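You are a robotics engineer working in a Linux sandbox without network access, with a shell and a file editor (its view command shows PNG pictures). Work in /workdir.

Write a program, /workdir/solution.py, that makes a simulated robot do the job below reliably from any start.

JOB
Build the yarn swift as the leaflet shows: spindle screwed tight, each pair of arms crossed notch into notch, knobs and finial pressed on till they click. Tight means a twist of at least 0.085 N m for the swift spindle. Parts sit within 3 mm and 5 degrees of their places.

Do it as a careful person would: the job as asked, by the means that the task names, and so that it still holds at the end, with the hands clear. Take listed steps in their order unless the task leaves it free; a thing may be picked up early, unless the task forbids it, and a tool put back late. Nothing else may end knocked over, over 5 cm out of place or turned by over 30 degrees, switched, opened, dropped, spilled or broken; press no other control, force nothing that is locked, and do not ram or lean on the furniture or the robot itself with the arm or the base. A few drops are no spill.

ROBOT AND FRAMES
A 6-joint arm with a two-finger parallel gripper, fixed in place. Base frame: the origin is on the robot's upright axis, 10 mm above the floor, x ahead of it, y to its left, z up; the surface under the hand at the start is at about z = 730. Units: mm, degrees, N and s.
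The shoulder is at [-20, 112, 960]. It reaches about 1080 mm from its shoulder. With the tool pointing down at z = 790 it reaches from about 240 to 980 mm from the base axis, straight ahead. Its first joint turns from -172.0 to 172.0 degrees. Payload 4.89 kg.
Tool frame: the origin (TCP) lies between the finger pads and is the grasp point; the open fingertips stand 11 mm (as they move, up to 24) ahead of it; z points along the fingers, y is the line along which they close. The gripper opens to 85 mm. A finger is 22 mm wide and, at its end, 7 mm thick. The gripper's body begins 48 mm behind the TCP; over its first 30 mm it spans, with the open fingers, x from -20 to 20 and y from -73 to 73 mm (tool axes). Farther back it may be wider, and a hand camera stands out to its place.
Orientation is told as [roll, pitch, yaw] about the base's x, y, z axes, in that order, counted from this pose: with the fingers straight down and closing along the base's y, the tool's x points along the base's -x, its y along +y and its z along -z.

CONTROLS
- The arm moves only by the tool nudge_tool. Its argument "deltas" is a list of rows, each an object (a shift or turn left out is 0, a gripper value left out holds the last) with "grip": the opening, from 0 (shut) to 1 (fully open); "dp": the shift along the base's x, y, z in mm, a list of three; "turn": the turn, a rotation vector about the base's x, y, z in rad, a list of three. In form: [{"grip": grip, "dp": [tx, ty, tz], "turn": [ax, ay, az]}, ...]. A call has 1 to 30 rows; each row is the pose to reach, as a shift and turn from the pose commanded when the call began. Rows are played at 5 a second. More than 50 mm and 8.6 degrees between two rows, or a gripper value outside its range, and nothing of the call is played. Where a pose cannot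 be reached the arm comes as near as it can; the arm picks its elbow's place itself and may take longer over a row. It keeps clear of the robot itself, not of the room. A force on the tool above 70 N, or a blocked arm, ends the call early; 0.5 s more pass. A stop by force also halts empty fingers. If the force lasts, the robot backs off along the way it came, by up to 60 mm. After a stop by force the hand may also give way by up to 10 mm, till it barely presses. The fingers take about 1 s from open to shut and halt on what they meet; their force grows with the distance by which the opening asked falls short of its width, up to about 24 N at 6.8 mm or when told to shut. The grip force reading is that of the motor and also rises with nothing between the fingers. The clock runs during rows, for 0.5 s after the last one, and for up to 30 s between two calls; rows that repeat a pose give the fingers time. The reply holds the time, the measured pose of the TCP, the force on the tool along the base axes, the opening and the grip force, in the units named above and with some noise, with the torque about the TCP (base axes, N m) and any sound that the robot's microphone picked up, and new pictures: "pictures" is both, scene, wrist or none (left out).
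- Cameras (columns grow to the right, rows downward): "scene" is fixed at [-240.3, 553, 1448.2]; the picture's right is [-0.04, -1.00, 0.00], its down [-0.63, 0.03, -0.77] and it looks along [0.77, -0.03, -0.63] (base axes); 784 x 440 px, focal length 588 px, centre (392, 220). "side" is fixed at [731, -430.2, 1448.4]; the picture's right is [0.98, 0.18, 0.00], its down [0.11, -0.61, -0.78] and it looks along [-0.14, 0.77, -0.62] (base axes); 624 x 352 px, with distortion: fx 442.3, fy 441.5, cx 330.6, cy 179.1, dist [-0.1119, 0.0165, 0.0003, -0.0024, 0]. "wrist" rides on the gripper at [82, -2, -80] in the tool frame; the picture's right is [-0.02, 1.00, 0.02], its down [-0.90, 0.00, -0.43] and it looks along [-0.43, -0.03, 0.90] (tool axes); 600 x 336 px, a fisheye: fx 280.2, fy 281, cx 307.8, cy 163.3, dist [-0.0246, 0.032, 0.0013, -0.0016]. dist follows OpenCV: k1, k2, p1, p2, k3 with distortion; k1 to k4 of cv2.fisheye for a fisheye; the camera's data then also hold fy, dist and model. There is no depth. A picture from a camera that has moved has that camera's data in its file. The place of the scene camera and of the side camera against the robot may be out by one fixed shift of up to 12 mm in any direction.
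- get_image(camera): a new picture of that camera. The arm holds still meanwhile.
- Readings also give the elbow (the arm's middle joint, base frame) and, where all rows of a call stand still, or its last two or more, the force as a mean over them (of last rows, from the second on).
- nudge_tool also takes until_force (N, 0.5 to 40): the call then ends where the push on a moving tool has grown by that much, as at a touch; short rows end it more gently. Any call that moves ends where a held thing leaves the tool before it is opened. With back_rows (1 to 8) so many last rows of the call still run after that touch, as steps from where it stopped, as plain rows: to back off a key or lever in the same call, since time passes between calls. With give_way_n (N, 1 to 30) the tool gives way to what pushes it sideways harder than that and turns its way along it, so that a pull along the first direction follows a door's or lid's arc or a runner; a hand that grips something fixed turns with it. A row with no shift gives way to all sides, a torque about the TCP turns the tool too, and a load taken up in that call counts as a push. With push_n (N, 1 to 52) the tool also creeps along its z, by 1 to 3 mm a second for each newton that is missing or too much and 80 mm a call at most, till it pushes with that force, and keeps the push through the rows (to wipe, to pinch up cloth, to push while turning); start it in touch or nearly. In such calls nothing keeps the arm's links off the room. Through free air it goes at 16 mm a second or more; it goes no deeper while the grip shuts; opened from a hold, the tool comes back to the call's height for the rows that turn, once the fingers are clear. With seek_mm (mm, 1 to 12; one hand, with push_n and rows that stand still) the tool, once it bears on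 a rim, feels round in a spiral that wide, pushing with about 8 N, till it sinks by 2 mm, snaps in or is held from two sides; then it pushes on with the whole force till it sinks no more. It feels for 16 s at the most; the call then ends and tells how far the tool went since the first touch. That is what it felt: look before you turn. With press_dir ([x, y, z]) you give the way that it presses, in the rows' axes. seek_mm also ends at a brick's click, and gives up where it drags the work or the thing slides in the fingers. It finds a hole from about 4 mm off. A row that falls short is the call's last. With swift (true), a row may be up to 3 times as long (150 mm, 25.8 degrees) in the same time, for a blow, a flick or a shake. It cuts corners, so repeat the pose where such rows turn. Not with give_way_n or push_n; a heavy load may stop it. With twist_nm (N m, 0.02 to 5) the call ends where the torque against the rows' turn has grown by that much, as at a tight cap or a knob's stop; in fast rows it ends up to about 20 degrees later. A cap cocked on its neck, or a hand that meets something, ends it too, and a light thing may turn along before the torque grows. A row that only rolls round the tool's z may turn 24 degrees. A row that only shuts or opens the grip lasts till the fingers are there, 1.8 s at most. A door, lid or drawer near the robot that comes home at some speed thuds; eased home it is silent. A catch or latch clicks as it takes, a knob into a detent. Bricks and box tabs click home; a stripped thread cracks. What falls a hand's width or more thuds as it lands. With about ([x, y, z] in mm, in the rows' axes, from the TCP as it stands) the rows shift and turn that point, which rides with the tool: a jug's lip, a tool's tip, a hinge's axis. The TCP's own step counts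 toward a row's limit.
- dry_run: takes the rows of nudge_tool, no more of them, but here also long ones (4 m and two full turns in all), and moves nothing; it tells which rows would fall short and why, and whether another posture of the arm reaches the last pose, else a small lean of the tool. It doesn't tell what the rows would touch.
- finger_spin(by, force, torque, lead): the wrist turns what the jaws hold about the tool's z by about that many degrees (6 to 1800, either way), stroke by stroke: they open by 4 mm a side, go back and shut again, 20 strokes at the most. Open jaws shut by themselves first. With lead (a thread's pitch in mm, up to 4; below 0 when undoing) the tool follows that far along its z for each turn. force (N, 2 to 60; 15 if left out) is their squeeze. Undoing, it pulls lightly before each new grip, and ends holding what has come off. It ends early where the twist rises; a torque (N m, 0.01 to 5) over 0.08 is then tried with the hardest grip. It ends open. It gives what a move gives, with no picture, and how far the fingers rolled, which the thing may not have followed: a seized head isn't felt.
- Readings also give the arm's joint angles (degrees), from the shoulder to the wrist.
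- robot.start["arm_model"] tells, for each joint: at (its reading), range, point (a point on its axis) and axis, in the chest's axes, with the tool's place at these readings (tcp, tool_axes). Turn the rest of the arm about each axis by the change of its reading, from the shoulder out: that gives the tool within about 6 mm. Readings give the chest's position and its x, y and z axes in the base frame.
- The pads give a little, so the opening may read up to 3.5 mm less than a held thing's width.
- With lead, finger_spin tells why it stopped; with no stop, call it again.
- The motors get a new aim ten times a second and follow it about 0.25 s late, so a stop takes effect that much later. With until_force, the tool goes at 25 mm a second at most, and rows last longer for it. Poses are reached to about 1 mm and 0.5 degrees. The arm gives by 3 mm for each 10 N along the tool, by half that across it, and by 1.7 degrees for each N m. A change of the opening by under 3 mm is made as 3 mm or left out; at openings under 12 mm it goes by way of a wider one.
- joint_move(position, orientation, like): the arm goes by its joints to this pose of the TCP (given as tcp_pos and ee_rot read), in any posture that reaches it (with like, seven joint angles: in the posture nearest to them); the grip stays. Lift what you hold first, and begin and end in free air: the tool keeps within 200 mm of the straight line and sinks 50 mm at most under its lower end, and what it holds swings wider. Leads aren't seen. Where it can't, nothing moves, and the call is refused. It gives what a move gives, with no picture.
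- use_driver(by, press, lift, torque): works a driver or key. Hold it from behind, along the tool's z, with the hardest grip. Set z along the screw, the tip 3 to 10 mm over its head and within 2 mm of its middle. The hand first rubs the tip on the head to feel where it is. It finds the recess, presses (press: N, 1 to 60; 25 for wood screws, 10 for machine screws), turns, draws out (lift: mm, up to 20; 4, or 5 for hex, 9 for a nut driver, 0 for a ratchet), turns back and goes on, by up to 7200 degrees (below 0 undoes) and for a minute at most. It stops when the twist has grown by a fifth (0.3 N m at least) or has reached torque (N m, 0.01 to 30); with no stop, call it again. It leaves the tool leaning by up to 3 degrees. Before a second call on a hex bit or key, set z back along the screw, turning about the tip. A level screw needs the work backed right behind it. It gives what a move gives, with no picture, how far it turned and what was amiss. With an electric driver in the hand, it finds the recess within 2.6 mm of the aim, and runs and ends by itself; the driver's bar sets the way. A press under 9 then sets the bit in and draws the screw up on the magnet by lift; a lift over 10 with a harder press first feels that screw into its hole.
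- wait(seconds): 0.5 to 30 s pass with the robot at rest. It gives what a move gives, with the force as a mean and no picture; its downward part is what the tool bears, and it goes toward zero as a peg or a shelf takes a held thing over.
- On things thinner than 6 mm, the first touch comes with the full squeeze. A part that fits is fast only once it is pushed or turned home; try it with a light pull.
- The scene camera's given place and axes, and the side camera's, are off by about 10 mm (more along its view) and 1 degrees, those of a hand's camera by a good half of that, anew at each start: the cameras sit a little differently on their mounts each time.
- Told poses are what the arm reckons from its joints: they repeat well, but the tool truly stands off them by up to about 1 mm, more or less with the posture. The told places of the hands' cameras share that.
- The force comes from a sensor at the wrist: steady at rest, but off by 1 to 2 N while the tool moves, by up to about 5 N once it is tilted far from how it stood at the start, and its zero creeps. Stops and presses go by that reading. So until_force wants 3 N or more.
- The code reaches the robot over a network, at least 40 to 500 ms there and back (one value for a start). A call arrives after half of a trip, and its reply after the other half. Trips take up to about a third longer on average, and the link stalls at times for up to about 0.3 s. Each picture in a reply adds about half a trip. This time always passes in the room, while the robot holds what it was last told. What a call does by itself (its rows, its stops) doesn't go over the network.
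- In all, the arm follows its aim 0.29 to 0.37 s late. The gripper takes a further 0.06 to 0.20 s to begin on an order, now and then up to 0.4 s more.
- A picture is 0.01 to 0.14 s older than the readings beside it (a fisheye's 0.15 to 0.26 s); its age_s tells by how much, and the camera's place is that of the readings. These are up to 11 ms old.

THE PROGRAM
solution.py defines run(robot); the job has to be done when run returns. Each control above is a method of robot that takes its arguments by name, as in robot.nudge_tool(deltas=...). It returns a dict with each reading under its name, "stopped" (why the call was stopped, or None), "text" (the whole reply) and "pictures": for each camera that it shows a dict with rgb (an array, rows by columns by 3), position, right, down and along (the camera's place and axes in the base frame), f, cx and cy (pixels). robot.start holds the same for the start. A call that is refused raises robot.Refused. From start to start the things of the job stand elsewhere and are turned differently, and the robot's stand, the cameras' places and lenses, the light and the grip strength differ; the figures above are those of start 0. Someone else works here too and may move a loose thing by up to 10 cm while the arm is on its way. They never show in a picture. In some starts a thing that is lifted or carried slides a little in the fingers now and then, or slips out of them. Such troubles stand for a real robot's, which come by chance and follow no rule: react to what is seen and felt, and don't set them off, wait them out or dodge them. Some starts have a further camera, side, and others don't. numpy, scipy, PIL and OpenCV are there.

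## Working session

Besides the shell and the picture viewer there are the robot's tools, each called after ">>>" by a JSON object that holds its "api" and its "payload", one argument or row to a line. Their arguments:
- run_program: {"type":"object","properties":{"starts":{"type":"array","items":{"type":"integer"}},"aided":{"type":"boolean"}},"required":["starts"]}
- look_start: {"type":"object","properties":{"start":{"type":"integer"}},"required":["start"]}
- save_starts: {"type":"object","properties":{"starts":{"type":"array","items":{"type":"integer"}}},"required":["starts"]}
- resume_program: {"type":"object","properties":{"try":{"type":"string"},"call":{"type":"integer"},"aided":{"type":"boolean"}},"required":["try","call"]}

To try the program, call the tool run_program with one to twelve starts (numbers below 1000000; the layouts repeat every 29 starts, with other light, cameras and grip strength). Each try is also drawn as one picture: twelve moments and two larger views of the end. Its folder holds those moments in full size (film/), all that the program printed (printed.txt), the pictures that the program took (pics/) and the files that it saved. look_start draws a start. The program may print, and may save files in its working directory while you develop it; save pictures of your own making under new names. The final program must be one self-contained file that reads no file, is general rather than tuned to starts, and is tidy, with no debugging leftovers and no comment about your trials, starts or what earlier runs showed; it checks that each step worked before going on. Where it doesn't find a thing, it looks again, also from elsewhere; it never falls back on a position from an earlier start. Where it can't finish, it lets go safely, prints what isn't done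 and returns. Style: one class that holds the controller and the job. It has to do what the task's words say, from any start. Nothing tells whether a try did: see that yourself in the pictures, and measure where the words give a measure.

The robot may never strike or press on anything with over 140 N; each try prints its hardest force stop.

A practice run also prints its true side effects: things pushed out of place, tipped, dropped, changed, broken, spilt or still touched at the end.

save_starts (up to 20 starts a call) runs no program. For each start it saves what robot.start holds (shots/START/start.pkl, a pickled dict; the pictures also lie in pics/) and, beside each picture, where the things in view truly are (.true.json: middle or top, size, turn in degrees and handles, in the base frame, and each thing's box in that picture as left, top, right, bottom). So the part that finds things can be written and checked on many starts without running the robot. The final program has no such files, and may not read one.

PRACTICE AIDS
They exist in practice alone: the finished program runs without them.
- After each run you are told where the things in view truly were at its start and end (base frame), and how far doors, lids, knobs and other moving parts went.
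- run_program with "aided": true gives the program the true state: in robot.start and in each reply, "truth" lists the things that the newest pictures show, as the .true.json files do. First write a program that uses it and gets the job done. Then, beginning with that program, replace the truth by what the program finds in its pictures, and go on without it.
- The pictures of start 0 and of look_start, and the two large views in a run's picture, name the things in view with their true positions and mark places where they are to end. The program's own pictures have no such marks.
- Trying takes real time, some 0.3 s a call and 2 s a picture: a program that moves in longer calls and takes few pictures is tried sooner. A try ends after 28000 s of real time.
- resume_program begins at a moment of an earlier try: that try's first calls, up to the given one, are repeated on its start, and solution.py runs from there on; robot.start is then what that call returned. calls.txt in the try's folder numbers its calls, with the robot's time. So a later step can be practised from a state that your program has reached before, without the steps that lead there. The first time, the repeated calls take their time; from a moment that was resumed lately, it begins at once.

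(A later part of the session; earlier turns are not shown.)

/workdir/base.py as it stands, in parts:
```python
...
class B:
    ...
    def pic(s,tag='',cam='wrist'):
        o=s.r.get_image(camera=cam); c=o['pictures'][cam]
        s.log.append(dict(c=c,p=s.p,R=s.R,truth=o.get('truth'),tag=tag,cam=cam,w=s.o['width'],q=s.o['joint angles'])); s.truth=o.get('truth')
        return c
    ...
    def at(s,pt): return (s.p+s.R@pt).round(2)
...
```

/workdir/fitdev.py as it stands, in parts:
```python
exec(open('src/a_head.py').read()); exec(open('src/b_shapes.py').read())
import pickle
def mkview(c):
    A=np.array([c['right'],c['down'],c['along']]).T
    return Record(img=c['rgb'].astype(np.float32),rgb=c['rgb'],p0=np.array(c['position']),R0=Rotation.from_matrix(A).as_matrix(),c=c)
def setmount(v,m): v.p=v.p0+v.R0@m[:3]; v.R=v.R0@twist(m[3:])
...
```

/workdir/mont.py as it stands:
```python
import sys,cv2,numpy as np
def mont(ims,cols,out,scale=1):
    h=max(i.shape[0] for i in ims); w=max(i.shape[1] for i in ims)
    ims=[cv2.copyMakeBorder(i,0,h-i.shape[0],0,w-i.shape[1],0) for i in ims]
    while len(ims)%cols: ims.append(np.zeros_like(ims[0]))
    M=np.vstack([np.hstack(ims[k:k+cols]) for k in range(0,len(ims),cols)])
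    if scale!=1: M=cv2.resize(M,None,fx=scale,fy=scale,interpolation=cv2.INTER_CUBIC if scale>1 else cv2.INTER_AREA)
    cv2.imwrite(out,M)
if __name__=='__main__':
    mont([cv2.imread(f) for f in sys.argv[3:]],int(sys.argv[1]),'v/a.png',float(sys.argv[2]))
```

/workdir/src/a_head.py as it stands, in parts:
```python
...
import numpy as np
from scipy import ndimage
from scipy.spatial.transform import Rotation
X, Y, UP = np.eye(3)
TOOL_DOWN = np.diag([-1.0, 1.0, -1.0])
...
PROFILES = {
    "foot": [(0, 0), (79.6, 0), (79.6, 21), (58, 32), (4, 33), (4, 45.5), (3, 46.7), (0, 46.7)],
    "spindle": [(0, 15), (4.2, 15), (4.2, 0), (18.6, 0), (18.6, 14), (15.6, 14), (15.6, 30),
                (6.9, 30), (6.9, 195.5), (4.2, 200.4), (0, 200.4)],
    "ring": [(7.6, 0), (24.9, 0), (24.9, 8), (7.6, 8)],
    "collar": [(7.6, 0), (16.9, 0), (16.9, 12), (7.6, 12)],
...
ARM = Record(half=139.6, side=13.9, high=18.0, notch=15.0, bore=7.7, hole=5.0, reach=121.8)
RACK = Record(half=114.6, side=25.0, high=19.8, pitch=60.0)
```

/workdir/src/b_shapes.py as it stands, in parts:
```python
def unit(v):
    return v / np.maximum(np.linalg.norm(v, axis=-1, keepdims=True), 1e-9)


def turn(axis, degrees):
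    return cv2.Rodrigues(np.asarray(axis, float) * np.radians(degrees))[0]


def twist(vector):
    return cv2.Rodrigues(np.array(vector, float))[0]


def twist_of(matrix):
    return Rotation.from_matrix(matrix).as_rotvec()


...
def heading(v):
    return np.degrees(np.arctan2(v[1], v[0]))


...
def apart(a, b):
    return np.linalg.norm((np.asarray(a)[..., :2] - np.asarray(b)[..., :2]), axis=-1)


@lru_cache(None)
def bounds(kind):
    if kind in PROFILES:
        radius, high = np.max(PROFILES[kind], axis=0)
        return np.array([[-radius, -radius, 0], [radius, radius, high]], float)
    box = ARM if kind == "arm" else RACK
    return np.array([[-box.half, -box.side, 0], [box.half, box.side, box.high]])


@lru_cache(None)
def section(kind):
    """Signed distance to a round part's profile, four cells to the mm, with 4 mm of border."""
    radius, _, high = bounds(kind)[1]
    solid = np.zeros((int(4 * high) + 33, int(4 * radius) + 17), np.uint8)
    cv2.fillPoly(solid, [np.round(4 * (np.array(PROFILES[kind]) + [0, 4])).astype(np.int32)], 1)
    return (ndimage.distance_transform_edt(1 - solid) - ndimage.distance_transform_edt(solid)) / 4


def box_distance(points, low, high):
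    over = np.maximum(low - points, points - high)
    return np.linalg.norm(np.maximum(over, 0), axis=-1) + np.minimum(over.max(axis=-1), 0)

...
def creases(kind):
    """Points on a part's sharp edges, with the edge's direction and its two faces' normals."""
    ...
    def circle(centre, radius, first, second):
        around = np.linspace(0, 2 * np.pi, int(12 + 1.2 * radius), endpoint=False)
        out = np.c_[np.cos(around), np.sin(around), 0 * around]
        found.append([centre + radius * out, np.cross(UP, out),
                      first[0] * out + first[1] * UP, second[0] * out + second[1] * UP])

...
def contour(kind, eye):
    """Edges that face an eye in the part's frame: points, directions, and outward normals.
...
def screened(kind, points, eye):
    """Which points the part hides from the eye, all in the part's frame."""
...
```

View /workdir/v/a.png

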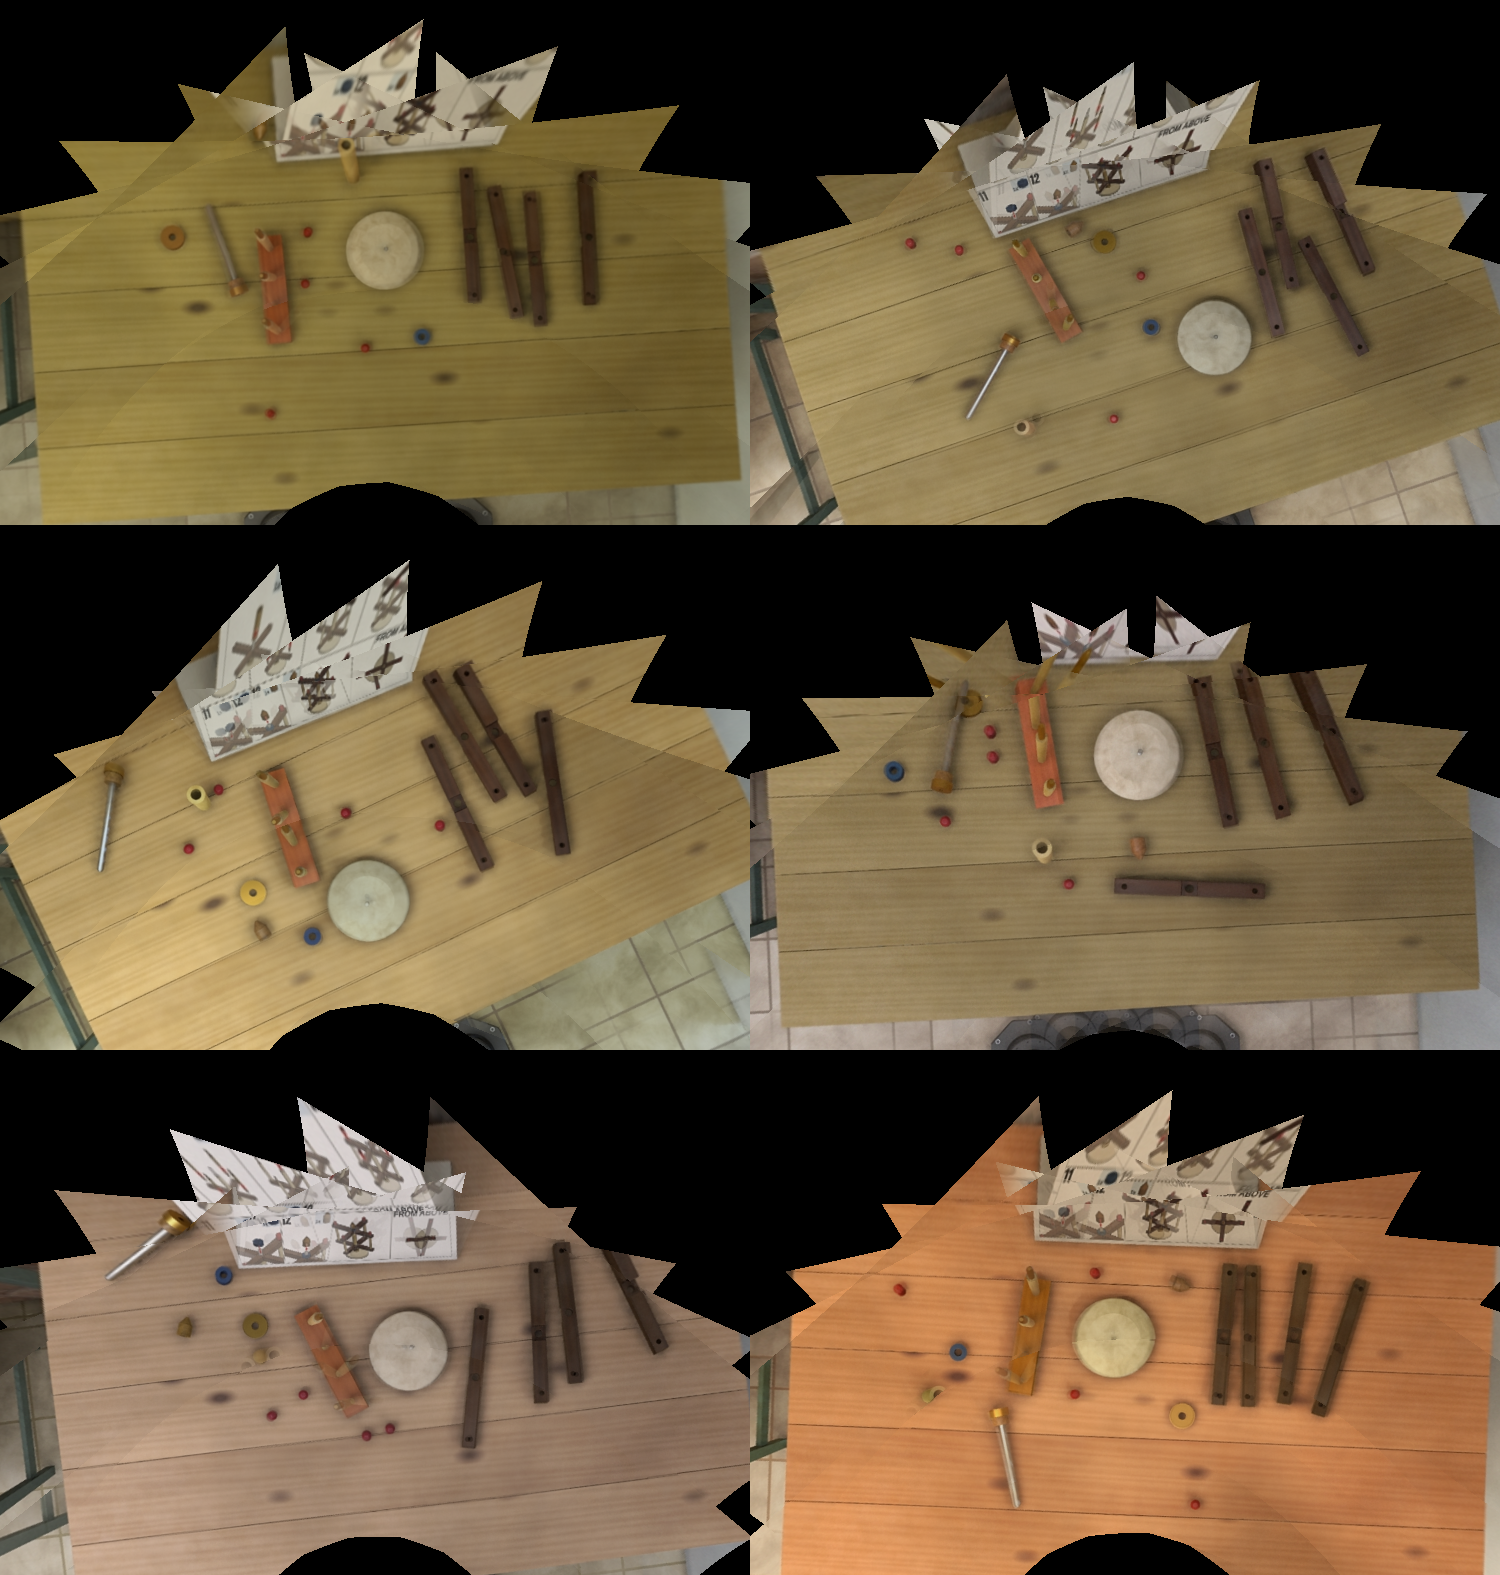

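```bash
cd /workdir
python3 - <<'E'
s=open('src/a_head.py').read()
s=s.replace("from scipy import ndimage","from scipy import fft, ndimage")
s+='''LEAFLET = Record(half=222.0, side=158.0, high=1.0, lean=60.0)
BOXES = {"arm": ARM, "rack": RACK, "leaflet": LEAFLET}

# The ways a thing can rest on the table, as a turn from its upright pose; the usual ones first.
RESTS = {
    "foot": [(X, 0)],
    "rack": [(X, 0)],
    "arm": [(X, 0), (X, 180), (X, 90)],
    "spindle": [(Y, 93.8), (X, 0)],
    "sleeve": [(X, 0), (Y, 90)],
    "stave": [(Y, 90)],
    "ring": [(X, 0)],
    "collar": [(X, 0)],
    "knob": [(X, 0), (Y, 90), (X, 180)],
    "finial": [(Y, 90), (X, 0)],
}
COUNTS = {kind: 4 if kind in ("arm", "stave", "knob") else 1 for kind in RESTS}

# How far a fit may stray from its first guess: three shifts and three turns.
FLAT = (20, 20, 0.5, 0.2, 0.2, 20)
LOOSE = (20, 20, 8, 10, 10, 20)

# Brightness and two colour differences from red, green and blue.
OPPONENT = np.array([[1 / 3, 1, 0.4], [1 / 3, -1, 0.4], [1 / 3, 0, -0.8]], np.float32)

# The arm: where its first joint stands, and the lengths of its links.
LINKS = Record(base=np.array([60.0, 0.0, 960.0]), upper=425.0, fore=392.0,
               aside=134.0, wrist=100.0, hand=242.0)
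FULL_OPENING = 85.0
'''
open('src/a_head.py','w').write(s)
s=open('src/b_shapes.py').read()
s=s.replace('''    box = ARM if kind == "arm" else RACK\n''','''    box = BOXES[kind]\n''')
s=s.replace('''@lru_cache(None)
def bounds''','''def pose(p, R):
    return Record(p=np.array(p, float), R=R)


def compose(a, b):
    return pose(a.p + a.R @ b.p, a.R @ b.R)


def inverse(a):
    return pose(-a.R.T @ a.p, a.R.T)


def shifted(a, step):
    return pose(a.p + step, a.R)


def moved(thing, to):
    """A copy of a thing at another pose."""
    return Record(**{**vars(thing), "p": to.p, "R": to.R})


def spun(thing, rotation, pivot):
    """A copy of a thing or a pose, turned about a point."""
    return moved(thing, pose(pivot + rotation @ (thing.p - pivot), rotation @ thing.R))


def world(thing, points):
    return thing.p + thing.scale * np.asarray(points) @ thing.R.T


def local(thing, points):
    return (points - thing.p) @ thing.R / thing.scale


def middle(thing):
    return world(thing, bounds(thing.kind).mean(0))


def extent(thing):
    """The radius of a ball round the thing."""
    return thing.scale * np.linalg.norm(np.ptp(bounds(thing.kind), axis=0)) / 2


def lowest(thing):
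    return world(thing, creases(thing.kind)[0])[:, 2].min()


@lru_cache(None)
def bounds''')
s+='''

@lru_cache(None)
def skin(kind):
    """Points spread over a part's surface."""
    if kind in BOXES:
        low, high = bounds(kind)
        step = {"arm": 7, "rack": 10, "leaflet": 14}[kind]
        axes = [np.linspace(a, b, int((b - a) / step) + 2) for a, b in zip(low, high)]
        points = np.stack(np.meshgrid(*axes), -1).reshape(-1, 3)
        outer = (np.abs(points) == high).any(1)
        return points[outer]
    rings = []
    profile = np.array(PROFILES[kind], float)
    step = 9 if kind == "foot" else 5
    for a, b in zip(profile[:-1], profile[1:]):
        for radius, high in np.linspace(a, b, int(np.linalg.norm(b - a) / 9) + 2):
            around = np.linspace(0, 2 * np.pi, int(2 * np.pi * radius / step) + 3, endpoint=False)
            rings.append(np.c_[radius * np.cos(around), radius * np.sin(around), high + 0 * around])
    return np.unique(np.concatenate(rings).round(2), axis=0)
'''
open('src/b_shapes.py','w').write(s)
E
cat > src/c_kin.py <<'E'


def bearing(p):
    return heading(p - LINKS.base)


def polar(degrees, radius, z):
    """A point by its bearing and distance from the arm's first joint."""
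    return np.append((LINKS.base + turn(UP, degrees) @ X * radius)[:2], z)


def tool_axes(yaw, pitch=0.0, roll=0.0):
    """The tool's axes; the camera trails the yaw, and a pitch over 0 swings it upward."""
    return turn(UP, yaw) @ turn(X, roll) @ turn(Y, pitch) @ TOOL_DOWN


def posture(tool):
    """The elbow-up posture of the arm for a tool pose, or None if there is none."""
    z = tool.R[:, 2]
    centre = tool.p - LINKS.hand * z
    radius = apart(centre, LINKS.base)
    if radius < 270:
        return None
    pan = bearing(centre) - np.degrees(np.arcsin(LINKS.aside / radius))
    ahead, aside, _ = turn(UP, pan).T
    if abs(z @ aside) > 0.9:
        return None
    link = unit(np.cross(z, aside))
    knee = centre - LINKS.wrist * link
    wrist = knee - LINKS.aside * aside
    out, up = (wrist - LINKS.base) @ ahead, wrist[2] - LINKS.base[2]
    cosine = (out ** 2 + up ** 2 - LINKS.upper ** 2 - LINKS.fore ** 2) / (2 * LINKS.upper * LINKS.fore)
    roll = np.degrees(np.arctan2(link @ tool.R[:, 1], aside @ tool.R[:, 1] / np.sqrt(1 - (z @ aside) ** 2)))
    if not -0.8 < cosine < 0.975 or out < 150 or abs(roll) > 168 or abs(pan) > 165:
        return None
    bend = np.arccos(cosine)
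    lift = np.arctan2(out, up) - np.arctan2(LINKS.fore * np.sin(bend), LINKS.upper + LINKS.fore * cosine)
    elbow = LINKS.base + LINKS.upper * (np.sin(lift) * ahead + np.cos(lift) * UP)
    limbs = [(tool.p - 125 * z, centre - 25 * z, 42), (centre, knee - 25 * link, 47),
             (knee, wrist - 20 * aside, 50), (wrist, elbow, 50)]
    return Record(pan=pan, roll=roll, bend=np.degrees(bend), limbs=limbs)


def fingertip(opening):
    """How far the fingertips stand ahead of the TCP."""
    return np.interp(opening, [0, 20, 40, 50, 60, 73, 85], [24.1, 24.1, 22.5, 21.1, 19.0, 15.6, 11.0])


def hand_boxes(opening):
    """Boxes in the tool's frame that cover the hand's half at y > 0; the finger comes first."""
    y, z = opening / 2, fingertip(opening)
    return np.array([
        [(-11, y, z - 38), (11, y + 7.5, z)],
        [(-9, y, z - 42), (9, y + 14, z - 8)],
        [(-15, y, z - 60), (15, y + 28, z - 36)],
        [(-19, min(y, 12), z - 80), (19, min(y + 48, 75), z - 50)],
        [(-20, -1, -100), (20, min(62 + y / 2.5, 75), -47)],
        [(-53, -1, -125), (70, 28, -82)],
        [(60, -1, -118), (106, 22, -68)],
    ], float)


def project(view, points):
    """Pixels of points in a fisheye picture."""
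    q = (points - view.p) @ view.R
    off = np.hypot(q[..., 0], q[..., 1]) + 1e-9
    theta = np.arctan2(off, q[..., 2])
    square = np.minimum(theta, 1.3) ** 2
    k, lens = view.lens["dist"], view.lens
    stretch = theta * (1 + square * (k[0] + square * (k[1] + square * (k[2] + square * k[3])))) / off
    return np.stack([lens["cx"] + lens["f"] * stretch * q[..., 0],
                     lens["cy"] + lens["fy"] * stretch * q[..., 1]], -1)


def sample(image, pixels):
    flat = pixels.ndim == 2
    values = cv2.remap(image, np.float32(pixels[None] if flat else pixels), None, cv2.INTER_LINEAR)
    return values[0] if flat else values
E
cat > src/e_vision.py <<'E'

    # Seeing: outlines of the known shapes are laid over the hand camera's pictures.

    def snap(self):
        return self.view_of(self.robot.get_image(camera="wrist")["pictures"]["wrist"])

    def view_of(self, picture):
        axes = np.c_[picture["right"], picture["down"], picture["along"]]
        view = Record(lens=picture, tool=self.tool, opening=self.opening,
                      told=pose(picture["position"], Rotation.from_matrix(axes).as_matrix()),
                      image=picture["rgb"].astype(np.float32) @ OPPONENT)
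        self.mount_camera(view)
        return view

    def mount_camera(self, view):
        """Gives a view the camera's corrected pose and the mask of pixels free of the hand."""
        camera = compose(view.told, self.mount)
        view.p, view.R = camera.p, camera.R
        rows, cols = view.image.shape[:2]
        free = np.zeros((rows, cols), np.uint8)
        cv2.circle(free, (cols // 2, rows // 2), int(0.46 * cols), 1, -1)
        for box, side in itertools.product(hand_boxes(view.opening)[:5], (1, -1)):
            corners = np.array(list(itertools.product(*box.T))) * [1, side, 1]
            pixels = project(view, view.tool.p + corners @ view.tool.R.T)
            cv2.fillConvexPoly(free, cv2.convexHull(np.int32(pixels.round())), 0)
        border = np.ones((7, 7) if self.calibrated else (31, 31), np.uint8)
        view.free = np.float32(cv2.erode(free, border))
        view.free[[0, 1, 2, -3, -2, -1]] = 0

    @staticmethod
    def nearest_views(thing, views, count=4):
        points = world(thing, creases(thing.kind)[0][::5])
        showing = [v for v in views if sample(v.free, project(v, points)).mean() > 0.3]
        return sorted(showing, key=lambda v: np.linalg.norm(v.p - middle(thing)))[:count]

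    @staticmethod
    def outline(thing, view, others):
        """The points of a thing's contour that a view can show, in the thing's frame."""
        eye = local(thing, view.p)
        points, along, outward = contour(thing.kind, eye)
        places = world(thing, points)
        shown = ~screened(thing.kind, points, eye)
        whole = shown.sum()
        shown &= sample(view.free, project(view, places)) > 0.99
        sight = middle(thing) - view.p
        for other in others:
            offset = middle(other) - view.p
            miss = offset - sight * np.clip(offset @ sight / (sight @ sight), 0, 1)
            if shown.any() and np.linalg.norm(miss) < extent(other) + extent(thing):
                shown[shown] = ~screened(other.kind, local(other, places[shown]), local(other, view.p))
        return Record(points=points[shown], along=along[shown], outward=outward[shown],
                      share=shown.sum() / max(whole, 1))

    @staticmethod
    def edges(thing, view, outline, reach):
        """For each outline point, the offset in pixels to the picture's edge and its strength."""
        places = world(thing, outline.points)
        pixels = project(view, places)
        slopes = np.stack([project(view, places + 0.1 * e) - pixels for e in np.eye(3)], 1) * 10
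        tangent = unit(np.einsum("ni,nij->nj", outline.along @ thing.R.T, slopes))
        normal = tangent[:, ::-1] * [1, -1]
        steps = np.arange(-reach - 1.5, reach + 1.6, 0.5)
        across = pixels[:, None] + steps[:, None] * normal[:, None]
        left, right = (sample(view.image, across + way * tangent[:, None]) for way in (-0.75, 0.75))
        line = (left + right) / 2
        light = line[:, 2:-2, 0].mean(1, keepdims=True) + 30
        rise = np.linalg.norm(line[:, 4:] + line[:, 3:-1] - line[:, 1:-3] - line[:, :-4], axis=2) / 2 / light
        skew = np.linalg.norm(left - right, axis=2)[:, 2:-2] / light
        steps = steps[2:-2]
        merit = np.maximum(rise - 0.7 * skew, 0)
        merit[:, 1:-1] *= (rise[:, 1:-1] >= rise[:, 2:]) & (rise[:, 1:-1] > rise[:, :-2])
        merit[:, [0, -1]] = 0
        best = np.clip((np.sqrt(merit) * np.exp(-0.5 * (steps / reach) ** 2)).argmax(1), 1, len(steps) - 2)
        each = np.arange(len(best))
        before, peak, after = (rise[each, best + k] for k in (-1, 0, 1))
        fine = np.clip((before - after) / np.minimum(before - 2 * peak + after, -1e-9), -1, 1)
        return Record(places=places, offset=steps[best] + fine / 4,
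                      strength=np.clip((merit[each, best] - 0.02) / 0.08, 0, 1),
                      slope=np.einsum("nij,nj->ni", slopes, normal))

    def others(self, thing):
        return [t for t in self.things if t.name != thing.name]

    def outlines(self, thing, views):
        others = self.others(thing)
        pairs = [(view, self.outline(thing, view, others)) for view in views]
        return [(view, outline) for view, outline in pairs if len(outline.points) >= 6]

    def fit(self, guess, views, reaches, give=FLAT, frame=np.eye(3)):
        """A copy of a thing, moved till its outline lies on the pictures' edges."""
        thing = guess
        stray = np.zeros(6)
        basis = np.kron(np.eye(2), frame)
        stiffness = basis @ np.diag(np.r_[give[:3], np.radians(give[3:])] ** -2.0) @ basis.T
        for count, reach in enumerate(reaches):
            if count % 3 == 0:
                outlines = self.outlines(thing, views)
            normal, pull, pivot = stiffness.copy(), -stiffness @ stray, middle(thing)
            for view, outline in outlines:
                found = self.edges(thing, view, outline, reach)
                slope = np.c_[found.slope, np.cross(found.places - pivot, found.slope)]
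                weight = 0.2 * found.strength / (1 + (found.offset / (0.3 * reach)) ** 2)
                normal += slope.T @ (slope * weight[:, None])
                pull += slope.T @ (weight * found.offset)
            step = np.linalg.solve(normal, pull)
            stray += step
            thing = spun(thing, twist(step[3:]), pivot)
            thing.p += step[:3]
        return self.rate(thing, views)

    def rate(self, thing, views):
        """A copy of a thing with its score, the share of its outline that lies on edges."""
        proof = [np.zeros(4)]
        for view, outline in self.outlines(thing, views):
            found = self.edges(thing, view, outline, 2)
            slack = np.maximum(0.9, 0.6 * np.linalg.norm(found.slope, axis=1))
            proof.append(found.strength * np.exp(-(found.offset / slack) ** 2))
        proof = np.concatenate(proof)
        thing = moved(thing, thing)
        thing.score, thing.shown = proof.mean(), len(proof) - 4
        return thing

    def colour(self, thing, views):
        """A thing's red, green and blue, taken just within its outline."""
        values = [np.zeros((1, 3))]
        for view, outline in self.outlines(thing, views):
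            within = (outline.points - 3.5 * outline.outward)[outline.outward.any(1)]
            if len(within):
                values.append(sample(view.lens["rgb"], project(view, world(thing, within))))
        return np.median(np.concatenate(values), axis=0) + 1.0

    def calibrate(self, things, views, reaches):
        """Fits the camera's mount, the table's height and the parts' scale with the things' poses."""
        size = 8 + 6 * len(things)
        for reach in reaches:
            gives = [np.r_[4, 4, 4, np.radians([0.6] * 3), 0.1, 20]]
            for thing in things:
                give = LOOSE if thing.kind in ("spindle", "finial") else (20, 20, 0.02, 0.01, 0.01, 20)
                gives.append(np.r_[give[:3], np.radians(give[3:])])
            normal, pull = np.diag(np.concatenate(gives) ** -2.0), np.zeros(size)
            pull[:6] = -normal[:6, :6] @ np.r_[self.mount.p, twist_of(self.mount.R)]
            anchors = [np.append(middle(thing)[:2], self.table) for thing in things]
            for k, (thing, anchor) in enumerate(zip(things, anchors)):
                index = np.r_[0:8, 8 + 6 * k:14 + 6 * k]
                near = [v for v in views if np.linalg.norm(v.p - anchor) < 470]
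                for view, outline in self.outlines(thing, near):
                    found = self.edges(thing, view, outline, reach)
                    g, lever = found.slope, found.places - anchor
                    slope = np.c_[-g @ view.R, -np.cross(found.places - view.p, g) @ view.R,
                                  (lever * g).sum(1), g[:, 2], g, np.cross(lever, g)]
                    weight = 0.2 * found.strength / (1 + (found.offset / (0.3 * reach)) ** 2)
                    normal[np.ix_(index, index)] += slope.T @ (slope * weight[:, None])
                    pull[index] += slope.T @ (weight * found.offset)
            step = np.linalg.solve(normal, pull)
            self.mount = compose(self.mount, pose(step[:3], twist(step[3:6])))
            self.scale *= 1 + step[6]
            self.table += step[7]
            for thing, anchor, own in zip(things, anchors, step[8:].reshape(-1, 6)):
                thing.p = anchor + (1 + step[6]) * twist(own[3:]) @ (thing.p - anchor) + own[:3] + step[7] * UP
                thing.R, thing.scale = twist(own[3:]) @ thing.R, self.scale
            for view in views:
                self.mount_camera(view)

    # Finding: the pictures are drawn as a plan of the table and searched for each shape.

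    def resting(self, kind, rest, yaw, place):
        """A thing that rests on the table with its middle over a place."""
        thing = Record(kind=kind, name=next(self.names), scale=self.scale, built=False,
                       p=np.zeros(3), R=turn(UP, yaw) @ turn(*rest))
        thing.p = np.append(place[:2] - middle(thing)[:2], self.table - lowest(thing))
        return thing

    @staticmethod
    def plan_of(views, centre, radius):
        ticks = np.arange(-radius, radius, PLAN_STEP)
        return Record(views=views, xs=centre[0] + ticks, ys=centre[1] + ticks, levels={})

    def level(self, plan, height):
        """The plan at a height over the table: its colours, and its edges as doubled angles."""
        height = 6 * round(height / 6)
        if height not in plan.levels:
            shape = len(plan.xs), len(plan.ys)
            edges, colours = np.zeros(shape, np.complex64), np.zeros(shape + (3,), np.float32)
            total = np.full(shape, 1e-3, np.float32)
            for view in plan.views:
                rows = np.flatnonzero(np.abs(plan.xs - view.p[0]) < 440)
                cols = np.flatnonzero(np.abs(plan.ys - view.p[1]) < 440)
                if min(len(rows), len(cols)) < 3:
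                    continue
                window = slice(rows[0], rows[-1] + 1), slice(cols[0], cols[-1] + 1)
                points = np.stack(np.broadcast_arrays(plan.xs[rows, None], plan.ys[cols], self.table + height), -1)
                pixels = project(view, points)
                seamless = cv2.morphologyEx(view.lens["rgb"], cv2.MORPH_CLOSE, np.ones((3, 3), np.uint8))
                seen = sample(cv2.GaussianBlur(np.float32(seamless), (0, 0), 0.6) @ OPPONENT, pixels)
                rise = cv2.Sobel(seen, -1, 0, 1) + 1j * cv2.Sobel(seen, -1, 1, 0)
                doubled = (rise * rise).sum(2) / (4 * (seen[..., 0] + 30)) ** 2
                steep = (view.p[2] - self.table - height) / np.linalg.norm(points - view.p, axis=-1)
                weight = (sample(view.free, pixels) > 0.99) * np.float32(np.maximum(steep, 0)) ** 10
                edges[window] += weight * doubled / (np.abs(doubled) + 0.08 ** 2)
                colours[window] += weight[..., None] * seen
                total[window] += weight
            plan.levels[height] = Record(edges=edges / total, colours=colours / total[..., None])
        return plan.levels[height]

    def unclaimed(self, plan):
        """The cells of a plan that no known thing covers."""
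        free = np.ones((len(plan.xs), len(plan.ys)), np.uint8)
        for thing in self.things:
            if lowest(thing) < self.table + 25:
                points = world(thing, skin(thing.kind))
                if thing.kind == "leaflet":
                    points = np.r_[points, points + 500 * thing.R[:, 1]]
                cells = (points[:, 1::-1] - [plan.ys[0], plan.xs[0]]) / PLAN_STEP
                cv2.fillConvexPoly(free, cv2.convexHull(np.int32(cells.round())), 0)
        return cv2.erode(free, np.ones((3, 3), np.uint8))

    @staticmethod
    def matches(plan, field, points, values, yaws, order, count):
        """The best (match, yaw, place) of a pattern of points in a plan's field.

        The pattern's values turn along with it, by the given multiple of its yaw.
        """
        shape = [fft.next_fast_len(n + int(np.abs(points).max() / PLAN_STEP)) for n in field.shape]
        spectrum = fft.fft2(np.complex64(field), shape)
        best, best_yaw = np.full(field.shape, -np.inf), np.zeros(field.shape)
        for yaw in yaws:
            cells = np.round(-points @ turn(UP, yaw)[:2, :2].T / PLAN_STEP).astype(int)
            pattern = np.zeros(shape, np.complex64)
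            np.add.at(pattern, tuple(cells.T), np.conj(values * np.exp(1j * order * np.radians(yaw))))
            match = fft.ifft2(spectrum * fft.fft2(pattern)).real[:field.shape[0], :field.shape[1]]
            best_yaw[match > best] = yaw
            best = np.maximum(best, match)
        peaks = np.argwhere(best == ndimage.maximum_filter(best, 9))
        peaks = peaks[np.argsort(-best[tuple(peaks.T)])[:count]]
        return [(best[i, j] / len(points), best_yaw[i, j], np.array([plan.xs[i], plan.ys[j]])) for i, j in peaks]

    def guesses(self, plan, kind, rest, count):
        """Likely poses of a thing that rests in the given way."""
        model = self.resting(kind, rest, 0, np.zeros(2))
        eye = local(model, np.array([0.1, 0.1, 2500]))
        points, along, _ = contour(kind, eye)
        shown = ~screened(kind, points, eye)
        points, along = world(model, points[shown]), along[shown] @ model.R.T
        height = np.median(points[:, 2])
        level = np.abs(points[:, 2] - height) < 12
        points, along = points[level], along[level]
        field = self.level(plan, height - self.table).edges * self.unclaimed(plan)
        span = 180 if kind in ("arm", "rack", "sleeve") else 360
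        upright = kind in PROFILES and abs(model.R[2, 2]) > 0.9
        yaws = [0] if upright else np.arange(0, span, min(20, 380 / extent(model)))
        field = ndimage.gaussian_filter(field, 1.0 if extent(model) > 60 else 0.4)
        values = (along[:, 1] - 1j * along[:, 0]) ** 2
        found = self.matches(plan, field, points[:, :2], values, yaws, 2, count)
        return [self.resting(kind, rest, yaw, place) for match, yaw, place in found if match > 0.08]
E
echo 'PLAN_STEP = 2.0' >> src/a_head.py
cat > dev.py <<'E'
import glob,pickle,time,sys
from mont import mont
def source():
    parts=[open(f).read() for f in sorted(glob.glob('/workdir/src/[a-z]_*.py'))]
    if not glob.glob('/workdir/src/d_*'): parts.insert(3,'\nclass YarnSwift:\n')
    return ''.join(parts)
open('/tmp/sol.py','w').write(source())
exec(compile(source(),'/tmp/sol.py','exec'))
def blank():
    y=YarnSwift.__new__(YarnSwift); y.mount=pose([0,0,0],np.eye(3)); y.calibrated=False; y.table=740.; y.scale=1.; y.things=[]; y.names=itertools.count(); y.held=None
    return y
def load(y,run):
    L=pickle.load(open(f'/workdir/runs/{run}/log.pkl','rb')); V=[]
    for l in L:
        if l['cam']!='wrist': continue
        y.tool=pose(l['p'],l['R']); y.opening=l['w']; v=y.view_of(l['c']); v.truth=l['truth']; v.tag=l['tag']; V.append(v)
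    return V
def draw(y,v,things,k=2):
    im=cv2.resize(v.lens['rgb'][:,:,::-1].copy(),None,fx=k,fy=k,interpolation=cv2.INTER_CUBIC)
    for t in things:
        o=y.outline(t,v,y.others(t))
        for u in project(v,world(t,o.points))*k+(k-1)/2: cv2.circle(im,(int(round(u[0])),int(round(u[1]))),1 if k>1 else 0,(0,255,0),-1)
    cs,_=cv2.findContours(np.uint8(v.free),cv2.RETR_LIST,cv2.CHAIN_APPROX_NONE); cv2.drawContours(im,[np.int32(c*k) for c in cs],-1,(255,0,0),1)
    return im
E
cat > t2.py <<'E'
from dev import *
for st in map(int,sys.argv[1:]):
    y=blank(); V=load(y,f'009_start{st}'); t0=time.time()
    c=polar(bearing(V[2].tool.p),680,0); plan=y.plan_of(V,c,700)
    C=[]
    for s in (0.92,0.97,1.02,1.07):
        y.scale=s
        C+=[y.fit(g,y.nearest_views(g,V),(8,6,4,3,2),(20,20,20,.1,.1,1)) for g in y.guesses(plan,'foot',(X,0),2)]
    f=max(C,key=lambda t:t.score); y.scale=f.scale; y.table=f.p[2]; y.things=[f]
    y.calibrate([f],V,(5,4,3,2,2))
    print('==',st,round(y.scale,3),round(y.table,1),f.p.round(1),y.mount.p.round(1),round(y.rate(f,y.nearest_views(f,V)).score,2),y.colour(f,V),[(t['centre'],t['size'][0],t['foot_top_z'][0]) for t in (V[0].truth or [])[:1]],round(time.time()-t0))
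    plan=y.plan_of(V,c,700)
    for kind in ('rack','arm','spindle','sleeve','ring','collar','knob','finial'):
        t0=time.time(); G=y.guesses(plan,kind,RESTS[kind][0],COUNTS[kind]+2+(kind=='arm')*4); t1=time.time()
        F=[y.fit(g,y.nearest_views(g,V),(5,4,3,2,2)) for g in G]
        print(kind,[round(float(t.score),2) for t in F],y.colour(F[0],y.nearest_views(F[0],V)),round(t1-t0,1),round(time.time()-t1,1))
        y.things+=F[:COUNTS[kind]]
E
python3 t2.py 1 3 13
```

```text
== 1 0.912 753.5 [681.6 413.2 753.5] [1.7 0.4 1.1] 0.79 [137. 124.  90.] [] 1
rack [0.77, 0.16, 0.15] [125.   69.5  33. ] 0.8 0.0
arm [0.76, 0.59, 0.59, 0.74, 0.13, 0.13, 0.13, 0.13, 0.17, 0.12] [62. 45. 23.] 0.5 0.2
spindle [0.47, 0.12, 0.13] [107.  86.  51.] 0.8 0.1
sleeve [0.24, 0.67, 0.16] [83. 81. 65.] 0.4 0.0
ring [0.8, 0.21, 0.13] [110.  76.  30.] 0.5 0.0
collar [0.17, 0.18, 0.15] [109.  89.  44.] 0.4 0.1
knob [0.81, 0.82, 0.84, 0.24, 0.24, 0.16] [115.  41.  19.] 0.0 0.1
finial [0.18, 0.12, 0.22] [149. 135. 109.] 0.2 0.1
== 3 0.922 738.0 [ 550.2 -346.   738. ] [ 1.5  0.1 -3.9] 0.84 [143. 137. 118.] [([548.0, -345.0, 765.0], 148.0, 743.0)] 1
rack [0.8, 0.64, 0.23] [123.  81.  50.] 0.9 0.0
arm [0.62, 0.77, 0.58, 0.74, 0.41, 0.44, 0.23, 0.17, 0.42, 0.16] [63.  48.  39.5] 0.5 0.2
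spindle [0.51, 0.25, 0.23] [113.5  86.   58. ] 0.8 0.1
sleeve [0.72, 0.04, 0.16] [160. 134.  93.] 0.4 0.1
ring [0.83, 0.19, 0.2] [104.5  81.   29. ] 0.4 0.0
collar [0.89, 0.13, 0.18] [52. 66. 88.] 0.4 0.1
knob [0.95, 0.95, 0.93, 0.94, 0.2, 0.19] [116.   43.5  37. ] 0.0 0.1
finial [0.24, 0.24, 0.37] [155. 148. 139.] 0.2 0.0
== 13 1.062 745.1 [648.8 520.3 745.1] [-0.4 -1.9  0.6] 0.84 [161. 148. 129.] [] 1
rack [0.83, 0.27, 0.23] [148.  86.  55.] 0.9 0.0
arm [0.79, 0.65, 0.66, 0.72, 0.41, 0.4, 0.42, 0.44, 0.09, 0.1] [66. 46. 33.] 1.0 0.2
spindle [0.2, 0.28, 0.52] [156. 147. 142.] 1.0 0.1
sleeve [0.73, 0.08, 0.19] [177. 153. 104.] 0.4 0.0
ring [0.69, 0.19, 0.2] [97. 73. 29.] 0.5 0.0
collar [0.89, 0.15, 0.16] [50. 66. 85.] 0.4 0.1
knob [0.89, 0.93, 0.94, 0.84, 0.16, 0.27] [119.  42.  41.] 0.0 0.1
finial [0.27, 0.67, 0.22] [162. 148. 138.] 0.2 0.0
```

```bash
cd /workdir && ls
```

```text
base.py
dev.py
fitdev.py
geo.py
mont.py
pics
runs
shots
solution.py
src
start0
t1.py
t2.py
v
```

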